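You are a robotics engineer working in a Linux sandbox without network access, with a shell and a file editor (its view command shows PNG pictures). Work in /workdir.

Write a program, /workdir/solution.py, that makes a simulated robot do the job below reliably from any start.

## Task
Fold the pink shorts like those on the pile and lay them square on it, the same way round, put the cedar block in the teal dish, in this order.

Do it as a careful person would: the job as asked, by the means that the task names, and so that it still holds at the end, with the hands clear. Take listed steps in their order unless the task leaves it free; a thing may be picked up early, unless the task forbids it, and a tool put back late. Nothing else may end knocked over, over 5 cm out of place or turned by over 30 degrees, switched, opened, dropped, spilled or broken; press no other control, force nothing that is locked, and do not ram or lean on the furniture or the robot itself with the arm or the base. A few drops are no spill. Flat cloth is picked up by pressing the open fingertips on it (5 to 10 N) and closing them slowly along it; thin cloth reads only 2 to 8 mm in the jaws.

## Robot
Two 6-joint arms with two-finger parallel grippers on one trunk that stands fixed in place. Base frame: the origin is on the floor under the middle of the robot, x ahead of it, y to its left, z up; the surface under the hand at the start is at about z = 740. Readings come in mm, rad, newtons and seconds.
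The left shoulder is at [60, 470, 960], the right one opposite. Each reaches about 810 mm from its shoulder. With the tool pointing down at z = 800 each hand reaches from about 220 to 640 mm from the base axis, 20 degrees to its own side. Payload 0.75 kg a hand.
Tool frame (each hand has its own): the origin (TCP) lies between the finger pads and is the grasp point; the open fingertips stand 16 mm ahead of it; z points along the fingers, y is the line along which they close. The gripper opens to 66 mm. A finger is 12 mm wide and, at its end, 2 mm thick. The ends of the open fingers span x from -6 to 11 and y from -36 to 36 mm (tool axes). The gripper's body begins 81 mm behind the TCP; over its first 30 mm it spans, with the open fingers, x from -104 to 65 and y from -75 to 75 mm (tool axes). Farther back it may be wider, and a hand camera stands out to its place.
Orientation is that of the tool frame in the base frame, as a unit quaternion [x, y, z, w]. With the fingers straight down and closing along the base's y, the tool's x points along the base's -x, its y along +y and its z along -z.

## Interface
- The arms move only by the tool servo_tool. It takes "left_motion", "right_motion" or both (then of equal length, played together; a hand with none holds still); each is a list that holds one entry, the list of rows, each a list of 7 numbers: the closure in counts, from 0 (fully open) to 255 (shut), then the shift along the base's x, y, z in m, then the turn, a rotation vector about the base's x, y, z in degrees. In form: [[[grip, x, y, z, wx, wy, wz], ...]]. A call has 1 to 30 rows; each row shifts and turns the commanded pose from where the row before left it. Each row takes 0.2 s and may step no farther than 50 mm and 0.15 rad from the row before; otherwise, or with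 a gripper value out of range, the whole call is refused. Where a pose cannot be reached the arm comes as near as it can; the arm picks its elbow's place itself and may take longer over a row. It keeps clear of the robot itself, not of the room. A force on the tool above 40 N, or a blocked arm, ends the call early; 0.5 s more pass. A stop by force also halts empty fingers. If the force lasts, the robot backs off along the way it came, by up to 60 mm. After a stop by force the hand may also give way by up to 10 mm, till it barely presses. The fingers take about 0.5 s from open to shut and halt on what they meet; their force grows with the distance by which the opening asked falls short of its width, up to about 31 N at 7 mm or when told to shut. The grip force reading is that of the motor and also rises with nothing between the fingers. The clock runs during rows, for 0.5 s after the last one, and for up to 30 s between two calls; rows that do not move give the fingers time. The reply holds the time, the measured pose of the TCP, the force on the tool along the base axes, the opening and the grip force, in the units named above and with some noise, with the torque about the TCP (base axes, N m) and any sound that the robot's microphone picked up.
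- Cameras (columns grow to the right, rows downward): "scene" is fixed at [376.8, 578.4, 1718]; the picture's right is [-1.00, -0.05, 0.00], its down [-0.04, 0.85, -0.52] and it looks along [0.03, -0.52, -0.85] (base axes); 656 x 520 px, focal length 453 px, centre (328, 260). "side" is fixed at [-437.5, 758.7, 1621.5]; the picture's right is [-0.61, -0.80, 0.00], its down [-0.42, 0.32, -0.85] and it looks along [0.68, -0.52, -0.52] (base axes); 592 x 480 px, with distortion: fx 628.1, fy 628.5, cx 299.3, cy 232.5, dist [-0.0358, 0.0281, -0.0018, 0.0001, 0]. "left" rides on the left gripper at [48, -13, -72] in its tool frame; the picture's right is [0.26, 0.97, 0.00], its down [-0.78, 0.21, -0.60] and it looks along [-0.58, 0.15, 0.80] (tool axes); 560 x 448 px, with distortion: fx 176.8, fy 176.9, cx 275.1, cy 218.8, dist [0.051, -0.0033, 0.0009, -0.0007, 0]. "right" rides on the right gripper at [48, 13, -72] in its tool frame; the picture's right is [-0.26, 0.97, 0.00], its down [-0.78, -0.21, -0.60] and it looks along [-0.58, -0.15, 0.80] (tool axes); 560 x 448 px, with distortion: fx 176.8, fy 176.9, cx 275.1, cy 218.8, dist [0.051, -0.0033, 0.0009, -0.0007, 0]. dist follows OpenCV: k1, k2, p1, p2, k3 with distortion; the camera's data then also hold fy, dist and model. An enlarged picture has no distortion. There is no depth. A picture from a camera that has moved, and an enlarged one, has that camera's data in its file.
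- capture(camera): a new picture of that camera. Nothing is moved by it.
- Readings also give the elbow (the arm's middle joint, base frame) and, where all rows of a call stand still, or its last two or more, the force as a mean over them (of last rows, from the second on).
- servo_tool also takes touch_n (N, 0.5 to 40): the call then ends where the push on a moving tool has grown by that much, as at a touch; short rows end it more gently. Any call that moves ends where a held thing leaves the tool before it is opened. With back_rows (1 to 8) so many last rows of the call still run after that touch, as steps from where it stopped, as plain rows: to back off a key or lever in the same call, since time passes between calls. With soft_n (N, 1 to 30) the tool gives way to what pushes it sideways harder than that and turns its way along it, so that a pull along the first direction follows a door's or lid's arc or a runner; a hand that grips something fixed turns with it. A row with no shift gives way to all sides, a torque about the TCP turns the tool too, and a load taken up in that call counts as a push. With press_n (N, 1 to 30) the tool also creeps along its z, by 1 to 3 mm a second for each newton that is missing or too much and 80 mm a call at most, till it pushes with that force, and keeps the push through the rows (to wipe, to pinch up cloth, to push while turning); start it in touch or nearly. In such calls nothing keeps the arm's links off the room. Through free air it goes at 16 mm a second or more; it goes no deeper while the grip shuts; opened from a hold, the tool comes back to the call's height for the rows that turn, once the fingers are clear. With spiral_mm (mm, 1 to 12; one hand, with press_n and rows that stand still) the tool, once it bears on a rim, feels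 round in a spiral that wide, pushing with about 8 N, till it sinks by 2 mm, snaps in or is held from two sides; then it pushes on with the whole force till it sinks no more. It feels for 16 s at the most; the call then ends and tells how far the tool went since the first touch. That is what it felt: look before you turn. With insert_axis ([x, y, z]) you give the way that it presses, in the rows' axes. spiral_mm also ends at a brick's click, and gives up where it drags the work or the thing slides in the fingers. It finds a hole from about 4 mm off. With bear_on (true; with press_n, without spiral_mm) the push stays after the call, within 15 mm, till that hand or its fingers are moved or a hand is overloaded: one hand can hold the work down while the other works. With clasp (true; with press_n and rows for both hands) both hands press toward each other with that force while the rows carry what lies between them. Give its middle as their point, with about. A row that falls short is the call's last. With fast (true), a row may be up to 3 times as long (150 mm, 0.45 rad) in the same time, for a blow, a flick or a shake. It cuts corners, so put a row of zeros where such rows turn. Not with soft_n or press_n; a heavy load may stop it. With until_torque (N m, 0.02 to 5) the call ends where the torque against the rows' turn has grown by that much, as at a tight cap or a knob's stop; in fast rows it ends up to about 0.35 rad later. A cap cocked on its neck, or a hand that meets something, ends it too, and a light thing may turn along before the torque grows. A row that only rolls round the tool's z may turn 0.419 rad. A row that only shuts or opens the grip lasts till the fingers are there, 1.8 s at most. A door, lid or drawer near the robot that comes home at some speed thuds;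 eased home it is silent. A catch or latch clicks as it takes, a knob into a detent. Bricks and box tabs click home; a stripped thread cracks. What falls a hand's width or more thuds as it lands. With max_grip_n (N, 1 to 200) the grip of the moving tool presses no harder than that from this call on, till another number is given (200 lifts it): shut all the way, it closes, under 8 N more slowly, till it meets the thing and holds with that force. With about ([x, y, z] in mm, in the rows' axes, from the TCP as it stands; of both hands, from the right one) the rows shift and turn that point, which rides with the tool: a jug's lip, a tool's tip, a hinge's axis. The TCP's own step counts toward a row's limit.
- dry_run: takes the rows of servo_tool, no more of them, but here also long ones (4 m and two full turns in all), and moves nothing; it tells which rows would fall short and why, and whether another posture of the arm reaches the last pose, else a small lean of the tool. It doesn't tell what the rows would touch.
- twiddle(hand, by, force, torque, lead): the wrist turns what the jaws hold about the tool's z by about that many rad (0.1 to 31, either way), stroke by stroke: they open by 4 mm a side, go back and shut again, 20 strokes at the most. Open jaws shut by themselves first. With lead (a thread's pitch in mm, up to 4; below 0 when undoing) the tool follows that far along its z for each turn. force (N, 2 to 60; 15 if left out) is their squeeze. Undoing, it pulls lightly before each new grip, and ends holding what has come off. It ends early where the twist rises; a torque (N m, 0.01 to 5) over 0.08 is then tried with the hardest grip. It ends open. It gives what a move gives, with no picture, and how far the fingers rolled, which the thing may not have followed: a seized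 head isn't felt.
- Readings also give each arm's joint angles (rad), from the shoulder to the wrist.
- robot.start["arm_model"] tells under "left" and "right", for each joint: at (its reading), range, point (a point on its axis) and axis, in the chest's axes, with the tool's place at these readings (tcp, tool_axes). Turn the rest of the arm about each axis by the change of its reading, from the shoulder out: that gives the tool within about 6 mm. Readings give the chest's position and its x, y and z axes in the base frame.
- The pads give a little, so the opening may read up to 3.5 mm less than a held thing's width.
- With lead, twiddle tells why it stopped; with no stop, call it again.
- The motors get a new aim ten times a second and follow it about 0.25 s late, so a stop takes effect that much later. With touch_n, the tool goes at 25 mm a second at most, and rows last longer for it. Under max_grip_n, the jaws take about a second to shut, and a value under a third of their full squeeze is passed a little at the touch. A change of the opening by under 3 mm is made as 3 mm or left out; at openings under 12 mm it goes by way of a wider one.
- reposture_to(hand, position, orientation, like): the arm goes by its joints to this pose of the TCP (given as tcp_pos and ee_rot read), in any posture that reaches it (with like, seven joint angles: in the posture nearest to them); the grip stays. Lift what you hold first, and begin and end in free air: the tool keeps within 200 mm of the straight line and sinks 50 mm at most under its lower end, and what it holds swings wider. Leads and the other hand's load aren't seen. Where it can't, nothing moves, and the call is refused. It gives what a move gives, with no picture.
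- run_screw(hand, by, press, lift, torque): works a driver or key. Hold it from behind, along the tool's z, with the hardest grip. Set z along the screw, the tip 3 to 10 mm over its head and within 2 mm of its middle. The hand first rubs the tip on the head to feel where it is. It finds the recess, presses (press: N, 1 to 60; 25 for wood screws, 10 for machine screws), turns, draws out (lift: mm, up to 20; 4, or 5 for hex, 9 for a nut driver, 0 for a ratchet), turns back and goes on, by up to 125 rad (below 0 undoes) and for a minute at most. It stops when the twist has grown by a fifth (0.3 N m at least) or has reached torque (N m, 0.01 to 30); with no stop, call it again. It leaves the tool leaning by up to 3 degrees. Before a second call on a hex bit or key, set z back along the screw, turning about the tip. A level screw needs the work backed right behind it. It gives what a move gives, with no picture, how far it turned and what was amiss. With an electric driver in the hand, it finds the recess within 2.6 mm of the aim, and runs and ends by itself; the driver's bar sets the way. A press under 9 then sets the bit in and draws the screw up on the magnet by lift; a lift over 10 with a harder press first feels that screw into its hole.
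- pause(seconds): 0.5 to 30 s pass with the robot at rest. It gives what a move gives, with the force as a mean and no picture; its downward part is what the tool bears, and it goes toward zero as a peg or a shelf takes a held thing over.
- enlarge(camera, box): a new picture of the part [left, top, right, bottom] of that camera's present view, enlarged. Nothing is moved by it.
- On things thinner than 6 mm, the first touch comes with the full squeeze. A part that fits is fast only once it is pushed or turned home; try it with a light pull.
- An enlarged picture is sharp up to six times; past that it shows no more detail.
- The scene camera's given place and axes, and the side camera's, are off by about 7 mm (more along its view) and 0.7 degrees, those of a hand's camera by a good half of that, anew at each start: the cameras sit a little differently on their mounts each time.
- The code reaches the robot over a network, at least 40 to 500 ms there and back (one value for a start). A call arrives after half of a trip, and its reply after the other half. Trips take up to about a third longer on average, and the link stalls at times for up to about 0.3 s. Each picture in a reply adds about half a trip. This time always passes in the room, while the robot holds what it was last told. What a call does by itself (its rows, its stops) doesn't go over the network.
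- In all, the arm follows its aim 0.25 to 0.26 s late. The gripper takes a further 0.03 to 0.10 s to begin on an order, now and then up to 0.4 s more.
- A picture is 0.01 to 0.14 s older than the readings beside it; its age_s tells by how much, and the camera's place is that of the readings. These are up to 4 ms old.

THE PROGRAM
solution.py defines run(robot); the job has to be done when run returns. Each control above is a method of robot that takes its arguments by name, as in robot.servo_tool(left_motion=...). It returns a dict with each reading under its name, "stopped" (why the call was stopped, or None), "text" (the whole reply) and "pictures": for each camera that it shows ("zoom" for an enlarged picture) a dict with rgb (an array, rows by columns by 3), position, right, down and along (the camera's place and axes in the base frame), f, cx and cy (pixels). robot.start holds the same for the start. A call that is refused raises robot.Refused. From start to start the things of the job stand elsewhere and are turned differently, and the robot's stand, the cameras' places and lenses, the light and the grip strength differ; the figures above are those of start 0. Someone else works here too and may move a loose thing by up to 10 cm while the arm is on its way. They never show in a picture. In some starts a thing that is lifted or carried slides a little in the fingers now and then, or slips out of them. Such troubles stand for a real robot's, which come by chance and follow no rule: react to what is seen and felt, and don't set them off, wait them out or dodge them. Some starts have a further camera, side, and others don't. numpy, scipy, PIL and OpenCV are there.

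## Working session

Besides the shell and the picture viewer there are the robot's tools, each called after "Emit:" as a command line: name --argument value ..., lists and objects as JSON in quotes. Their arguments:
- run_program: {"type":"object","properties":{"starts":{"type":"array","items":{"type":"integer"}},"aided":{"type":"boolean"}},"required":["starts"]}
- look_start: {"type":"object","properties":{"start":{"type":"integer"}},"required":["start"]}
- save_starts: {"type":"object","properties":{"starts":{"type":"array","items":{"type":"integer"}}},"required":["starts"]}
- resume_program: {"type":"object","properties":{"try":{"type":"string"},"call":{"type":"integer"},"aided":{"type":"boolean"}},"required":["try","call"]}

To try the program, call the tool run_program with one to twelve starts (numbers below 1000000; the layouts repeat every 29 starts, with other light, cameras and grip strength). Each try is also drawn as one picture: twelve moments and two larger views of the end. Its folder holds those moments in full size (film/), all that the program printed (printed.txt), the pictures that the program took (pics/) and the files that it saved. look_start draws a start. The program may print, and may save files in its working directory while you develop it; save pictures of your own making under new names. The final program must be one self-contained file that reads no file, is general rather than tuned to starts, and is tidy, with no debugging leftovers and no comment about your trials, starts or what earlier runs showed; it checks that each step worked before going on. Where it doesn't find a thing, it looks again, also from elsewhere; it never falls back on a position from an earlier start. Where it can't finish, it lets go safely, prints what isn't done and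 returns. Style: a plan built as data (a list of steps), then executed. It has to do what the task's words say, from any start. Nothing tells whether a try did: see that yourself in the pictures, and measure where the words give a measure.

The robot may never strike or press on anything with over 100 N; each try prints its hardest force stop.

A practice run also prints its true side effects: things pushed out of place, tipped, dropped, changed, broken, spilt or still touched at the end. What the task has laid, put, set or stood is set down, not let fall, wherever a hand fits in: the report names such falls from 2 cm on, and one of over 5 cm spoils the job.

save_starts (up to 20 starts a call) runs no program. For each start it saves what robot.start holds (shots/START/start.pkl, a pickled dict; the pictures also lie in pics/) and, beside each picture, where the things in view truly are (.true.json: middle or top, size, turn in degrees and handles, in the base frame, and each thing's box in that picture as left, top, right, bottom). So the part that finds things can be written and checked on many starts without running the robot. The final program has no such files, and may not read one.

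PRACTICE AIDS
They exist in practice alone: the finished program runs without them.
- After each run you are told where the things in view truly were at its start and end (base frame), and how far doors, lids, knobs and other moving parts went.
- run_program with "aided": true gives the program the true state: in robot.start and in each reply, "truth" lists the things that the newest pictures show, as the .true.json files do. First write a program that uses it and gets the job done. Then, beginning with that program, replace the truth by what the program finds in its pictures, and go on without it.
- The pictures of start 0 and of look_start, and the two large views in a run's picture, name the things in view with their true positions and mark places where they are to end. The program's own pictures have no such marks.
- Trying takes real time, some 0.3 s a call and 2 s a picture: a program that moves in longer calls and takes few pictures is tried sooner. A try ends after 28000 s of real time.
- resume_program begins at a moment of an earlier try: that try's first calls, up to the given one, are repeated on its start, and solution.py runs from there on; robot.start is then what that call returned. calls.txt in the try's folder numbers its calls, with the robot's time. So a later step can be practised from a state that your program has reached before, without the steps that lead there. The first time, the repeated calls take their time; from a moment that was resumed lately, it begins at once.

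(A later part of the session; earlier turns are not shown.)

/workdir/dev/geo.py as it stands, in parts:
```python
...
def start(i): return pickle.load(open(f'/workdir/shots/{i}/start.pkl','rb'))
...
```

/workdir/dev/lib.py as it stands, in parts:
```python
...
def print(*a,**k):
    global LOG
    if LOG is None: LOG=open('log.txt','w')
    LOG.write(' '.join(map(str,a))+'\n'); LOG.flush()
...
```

View /workdir/dev/v.png

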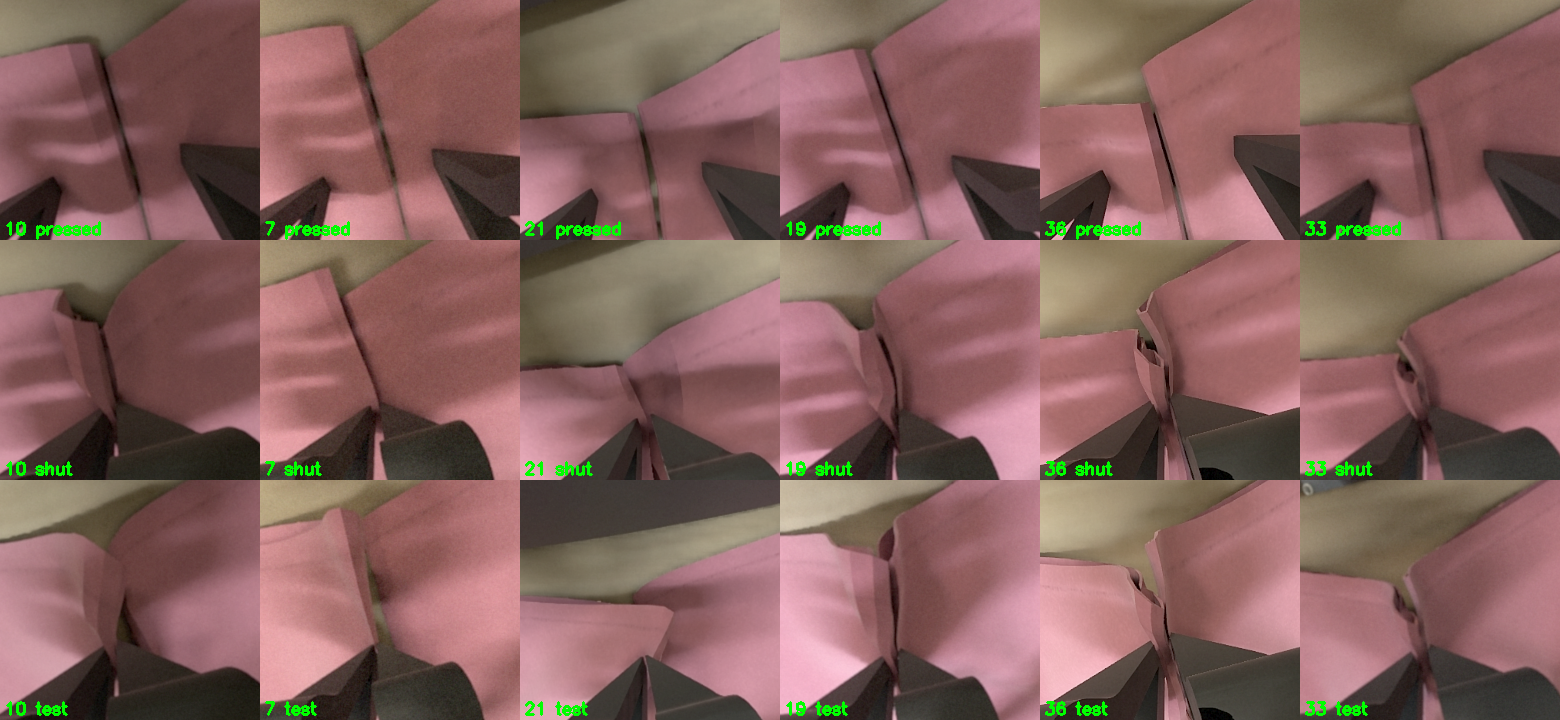

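```bash
cd /workdir && python3 - <<'E'
import sys; sys.path.insert(0,'dev')
import geo
s=geo.start(0)
for h in('left','right'):
    a=s['arm_model'][h]; print(h,[j['range'] for j in a['joints']] if 'joints' in a else a)
E
grep -n "stop\|40 N" runs/019_start*/log.txt | grep -i "block" | cut -c1-260 | head
```

```text
left {'at': [0.69639, 0.08395, 0.0, 1.61303, 0.00017, 1.46224, 0.69377], 'range': [[-3.05433, 3.05433], [-1.81514, 1.22173], [0.0, 0.0], [0.03491, 3.10669], [-3.05433, 3.05433], [-1.8326, 2.19911], [-3.05433, 3.05433]], 'point': [[60.0, 470.0, -48.0], [60.0, 470.0, 0.0], [60.0, 470.0, 0.0], [124.8, 415.8, 294.0], [277.0, 288.5, 268.8], [353.1, 224.9, 256.2], [351.7, 226.1, 151.5]], 'axis': [[0.0, 0.0, -1.0], [0.6414, 0.7672, 0.0], [0.0, 0.0, 0.0], [0.6414, 0.7672, 0.0], [-0.7611, 0.6364, 0.1257], [0.6414, 0.7672, -0.0001], [0.0135, -0.0111, 0.9998]], 'slides': [False, False, False, False, False, False, False], 'tcp': [350.5, 227.1, 56.5], 'tool_axes': [[-0.9999, 0.0017, 0.0127], [0.0018, 0.9999, 0.0111], [-0.0127, 0.0111, -0.9999]]}
right {'at': [0.00227, -0.05725, 0.0, 1.80153, -0.00209, 1.41145, 0.00157], 'range': [[-3.05433, 3.05433], [-1.81514, 1.22173], [0.0, 0.0], [0.03491, 3.10669], [-3.05433, 3.05433], [-1.8326, 2.19911], [-3.05433, 3.05433]], 'point': [[60.0, -470.0, -48.1], [60.0, -470.0, 0.0], [60.0, -470.0, 0.0], [102.3, -469.9, 302.9], [299.3, -469.5, 268.4], [397.8, -469.2, 251.1], [396.3, -469.4, 146.4]], 'axis': [[0.0, 0.0, 1.0], [-0.0023, 1.0, 0.0], [0.0, 0.0, 0.0], [-0.0023, 1.0, 0.0], [0.985, 0.0022, -0.1727], [-0.0026, 1.0, -0.002], [-0.0142, -0.0021, -0.9999]], 'slides': [False, False, False, False, False, False, False], 'tcp': [395.0, -469.6, 51.4], 'tool_axes': [[-0.9999, -0.0003, 0.0134], [-0.0003, 1.0, -0.0021], [-0.0134, -0.0021, -0.9999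]]}
runs/019_start26/log.txt:107:127 set_block:779 t=157.4 r[416,-2,744] e[3,-4,3] F[7,12,3] w=52.9 g=0.1 a[-1.5,0.3,0.5] tilt=-1.5 !! stopped in row 1 (right hand): the force on the tool passed its limit at 40 N (t
runs/019_start5/log.txt:89:107 take_block:767 t=161.7 r[654,-391,746] e[-1,-3,2] F[18,-1,0] w=53.6 g=0.2 a[0.7,0.2,-0.5] tilt=0.3 !! stopped in row 1 (right hand): the force on the tool passed its limit at 40 N (t
```

```bash
cd /workdir && sed -n '/STEP deliver_block/,$p' runs/019_start3/log.txt | cut -c1-200
```

```text
STEP deliver_block W=941
95 deliver_block:787 t=140.3 l[337,419,1021] e[-3,-1,1] F[-7,1,-4] w=63.9 g=0.1 a[-0.6,-0.2,0.2] tilt=-0.6 
96 look_for:706 t=142.0 r[464,-398,1020] e[-6,2,0] F[-10,-2,-3] w=66.0 g=0.1 a[-0.1,0.3,0.0] tilt=-0.1 
 FIND BLOCK [629.6,-428.5,66.5] err[-8.4,4.5,2.5] 0.64 1.0 r[0.1,-0.4,-0.1,-1.5,-0.2,-0.6]off[0,1,-5]
100 take_block:756 t=146.0 r[466,-398,1020] e[-4,2,0] F[-9,-1,-3] w=66.0 g=0.2 a[0.0,0.2,0.0] tilt=0.0 
101 hover:730 t=148.8 r[618,-441,847] e[-5,2,-3] F[-19,1,0] w=66.0 g=0.0 a[1.0,1.4,-0.3] tilt=1.7 
 FIND BLOCK [630.8,-428.6,63.6] err[-7.2,4.4,-0.4] 0.64 1.0 r[-0.0,0.1,0.0,0.9,0.4,-0.7]off[-2,4,-4]
105 take_block:764 t=152.7 r[628,-426,783] e[-4,0,3] F[3,0,4] w=66.0 g=0.0 a[0.8,0.9,0.4] tilt=1.2 
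106 take_block:766 t=154.3 r[628,-426,743] e[-7,1,0] F[-13,1,7] w=65.8 g=0.1 a[1.0,1.4,0.2] tilt=1.7 
107 take_block:767 t=156.2 r[630,-427,743] e[-5,0,0] F[-11,1,4] w=35.0 g=23.6 a[1.1,1.1,-0.0] tilt=1.5 
108 deliver_block:796 t=157.5 r[624,-427,773] e[-10,0,-20] F[0,1,-7] w=35.0 g=23.7 a[1.1,3.0,0.2] tilt=3.2 
109 deliver_block:801 t=159.6 r[540,-203,783] e[-11,-2,-12] F[4,2,-4] w=35.0 g=24.6 a[0.1,2.0,0.5] tilt=1.0 
110 set_block:777 t=161.7 r[405,-5,778] e[-7,-5,-2] F[-9,-14,2] w=35.0 g=24.0 a[-0.3,-0.1,0.6] tilt=-0.3 
111 set_block:778 t=163.3 r[412,-1,741] e[-6,-4,0] F[-9,-14,6] w=35.0 g=23.8 a[-0.6,-0.2,0.3] tilt=-0.6 
112 set_block:779 t=164.6 r[412,0,741] e[-5,-4,0] F[-10,-14,5] w=54.3 g=0.7 a[-0.5,-0.3,0.0] tilt=-0.4 
113 set_block:780 t=166.1 r[404,-2,819] e[-4,-7,-20] F[0,1,-6] w=54.1 g=0.1 a[-2.0,0.1,-0.2] tilt=-2.0 
114 deliver_block:787 t=169.2 r[337,-420,1017] e[-3,0,-3] F[1,0,-5] w=65.1 g=0.1 a[0.2,0.5,-0.2] tilt=0.2 
115 look_for:706 t=172.1 l[348,2,958] e[-2,2,-2] F[-9,15,-4] w=63.9 g=0.1 a[0.4,-0.1,-0.2] tilt=-4.1 
 FIND BLOCK [405.6,6.0,-6.6] err[-7.4,5.0,2.4] 0.69 1.0 l[0.3,-0.2,-0.1,-1.3,-0.9,-1.1]off[-3,3,5]
119 take_block:756 t=176.2 l[349,1,959] e[-1,1,-1] F[-9,14,-3] w=63.9 g=0.2 a[0.2,-0.2,-0.1] tilt=-4.3 
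120 hover:730 t=177.7 l[398,11,849] e[-4,5,-1] F[-11,15,1] w=63.9 g=0.1 a[0.3,0.4,0.5] tilt=0.3 
 FIND BLOCK [405.2,6.5,-7.4] err[-7.8,5.5,1.6] 0.68 1.0 l[0.4,-0.2,-0.1,-1.8,-2.2,-1.4]off[-4,2,4]
124 take_block:764 t=181.9 l[406,7,783] e[1,0,3] F[1,-1,4] w=63.9 g=0.0 a[-0.3,-0.2,0.3] tilt=-0.3 
125 take_block:766 t=183.6 l[405,9,745] e[0,3,2] F[-2,3,3] w=63.9 g=0.1 a[-0.1,0.0,0.3] tilt=-0.1 
126 take_block:767 t=185.7 l[405,8,744] e[0,2,0] F[0,0,4] w=35.0 g=24.3 a[-0.1,-0.2,0.4] tilt=-0.1 
127 deliver_block:796 t=186.9 l[400,14,771] e[-5,7,-22] F[2,-2,-6] w=35.0 g=24.8 a[1.5,1.0,0.3] tilt=1.4 
128 hover:730 t=190.0 l[596,433,851] e[-6,6,1] F[-16,2,0] w=35.0 g=24.7 a[-0.3,0.4,0.6] tilt=-0.4 
 FIND DISH [605.3,422.8,8.9] err[-6.7,-1.2,0.9] 0.59 0.94 l[0.2,-0.1,0.0,-0.8,-1.0,-1.6]off[-3,3,5]
132 set_block:777 t=194.0 l[601,424,788] e[-4,1,4] F[0,0,3] w=35.0 g=24.8 a[-0.7,0.2,0.3] tilt=-0.7 
133 set_block:778 t=195.7 l[604,423,749] e[-5,1,4] F[-15,1,8] w=35.0 g=24.9 a[-0.7,0.2,0.3] tilt=-0.7 
134 set_block:779 t=197.0 l[604,423,746] e[-5,1,1] F[-8,1,4] w=54.1 g=0.0 a[-0.7,0.2,0.3] tilt=-0.7 
135 set_block:780 t=198.4 l[601,423,828] e[-6,1,-17] F[3,0,-6] w=54.1 g=0.0 a[-0.5,1.9,0.3] tilt=-0.7 
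136 deliver_block:787 t=199.5 r[338,-419,1021] e[-2,1,1] F[1,0,0] w=65.1 g=0.0 a[0.5,-0.1,-0.2] tilt=0.5 
137 look_for:706 t=201.2 l[524,424,954] e[4,1,-6] F[15,-2,0] w=54.1 g=0.0 a[-0.5,0.7,0.1] tilt=-0.5 
 FIND BLOCK [610.8,419.2,-5.0] err[-3.2,0.2,1.0] 0.74 1.0 l[-0.0,0.1,0.0,0.7,0.2,-0.8]off[-1,5,6]
 SNAP final 141 [[339,-561,773],[381,-557,783],[453,-458,774],[485,-455,786]] [497,-274,778] 824.0
 RESULT final HR,HL,WL,WR,S [[109,-301,1],[151,-298,11],[224,-200,2],[256,-198,14],[271,-17,6]] 52.0 pile [367,-418] 1.0
```

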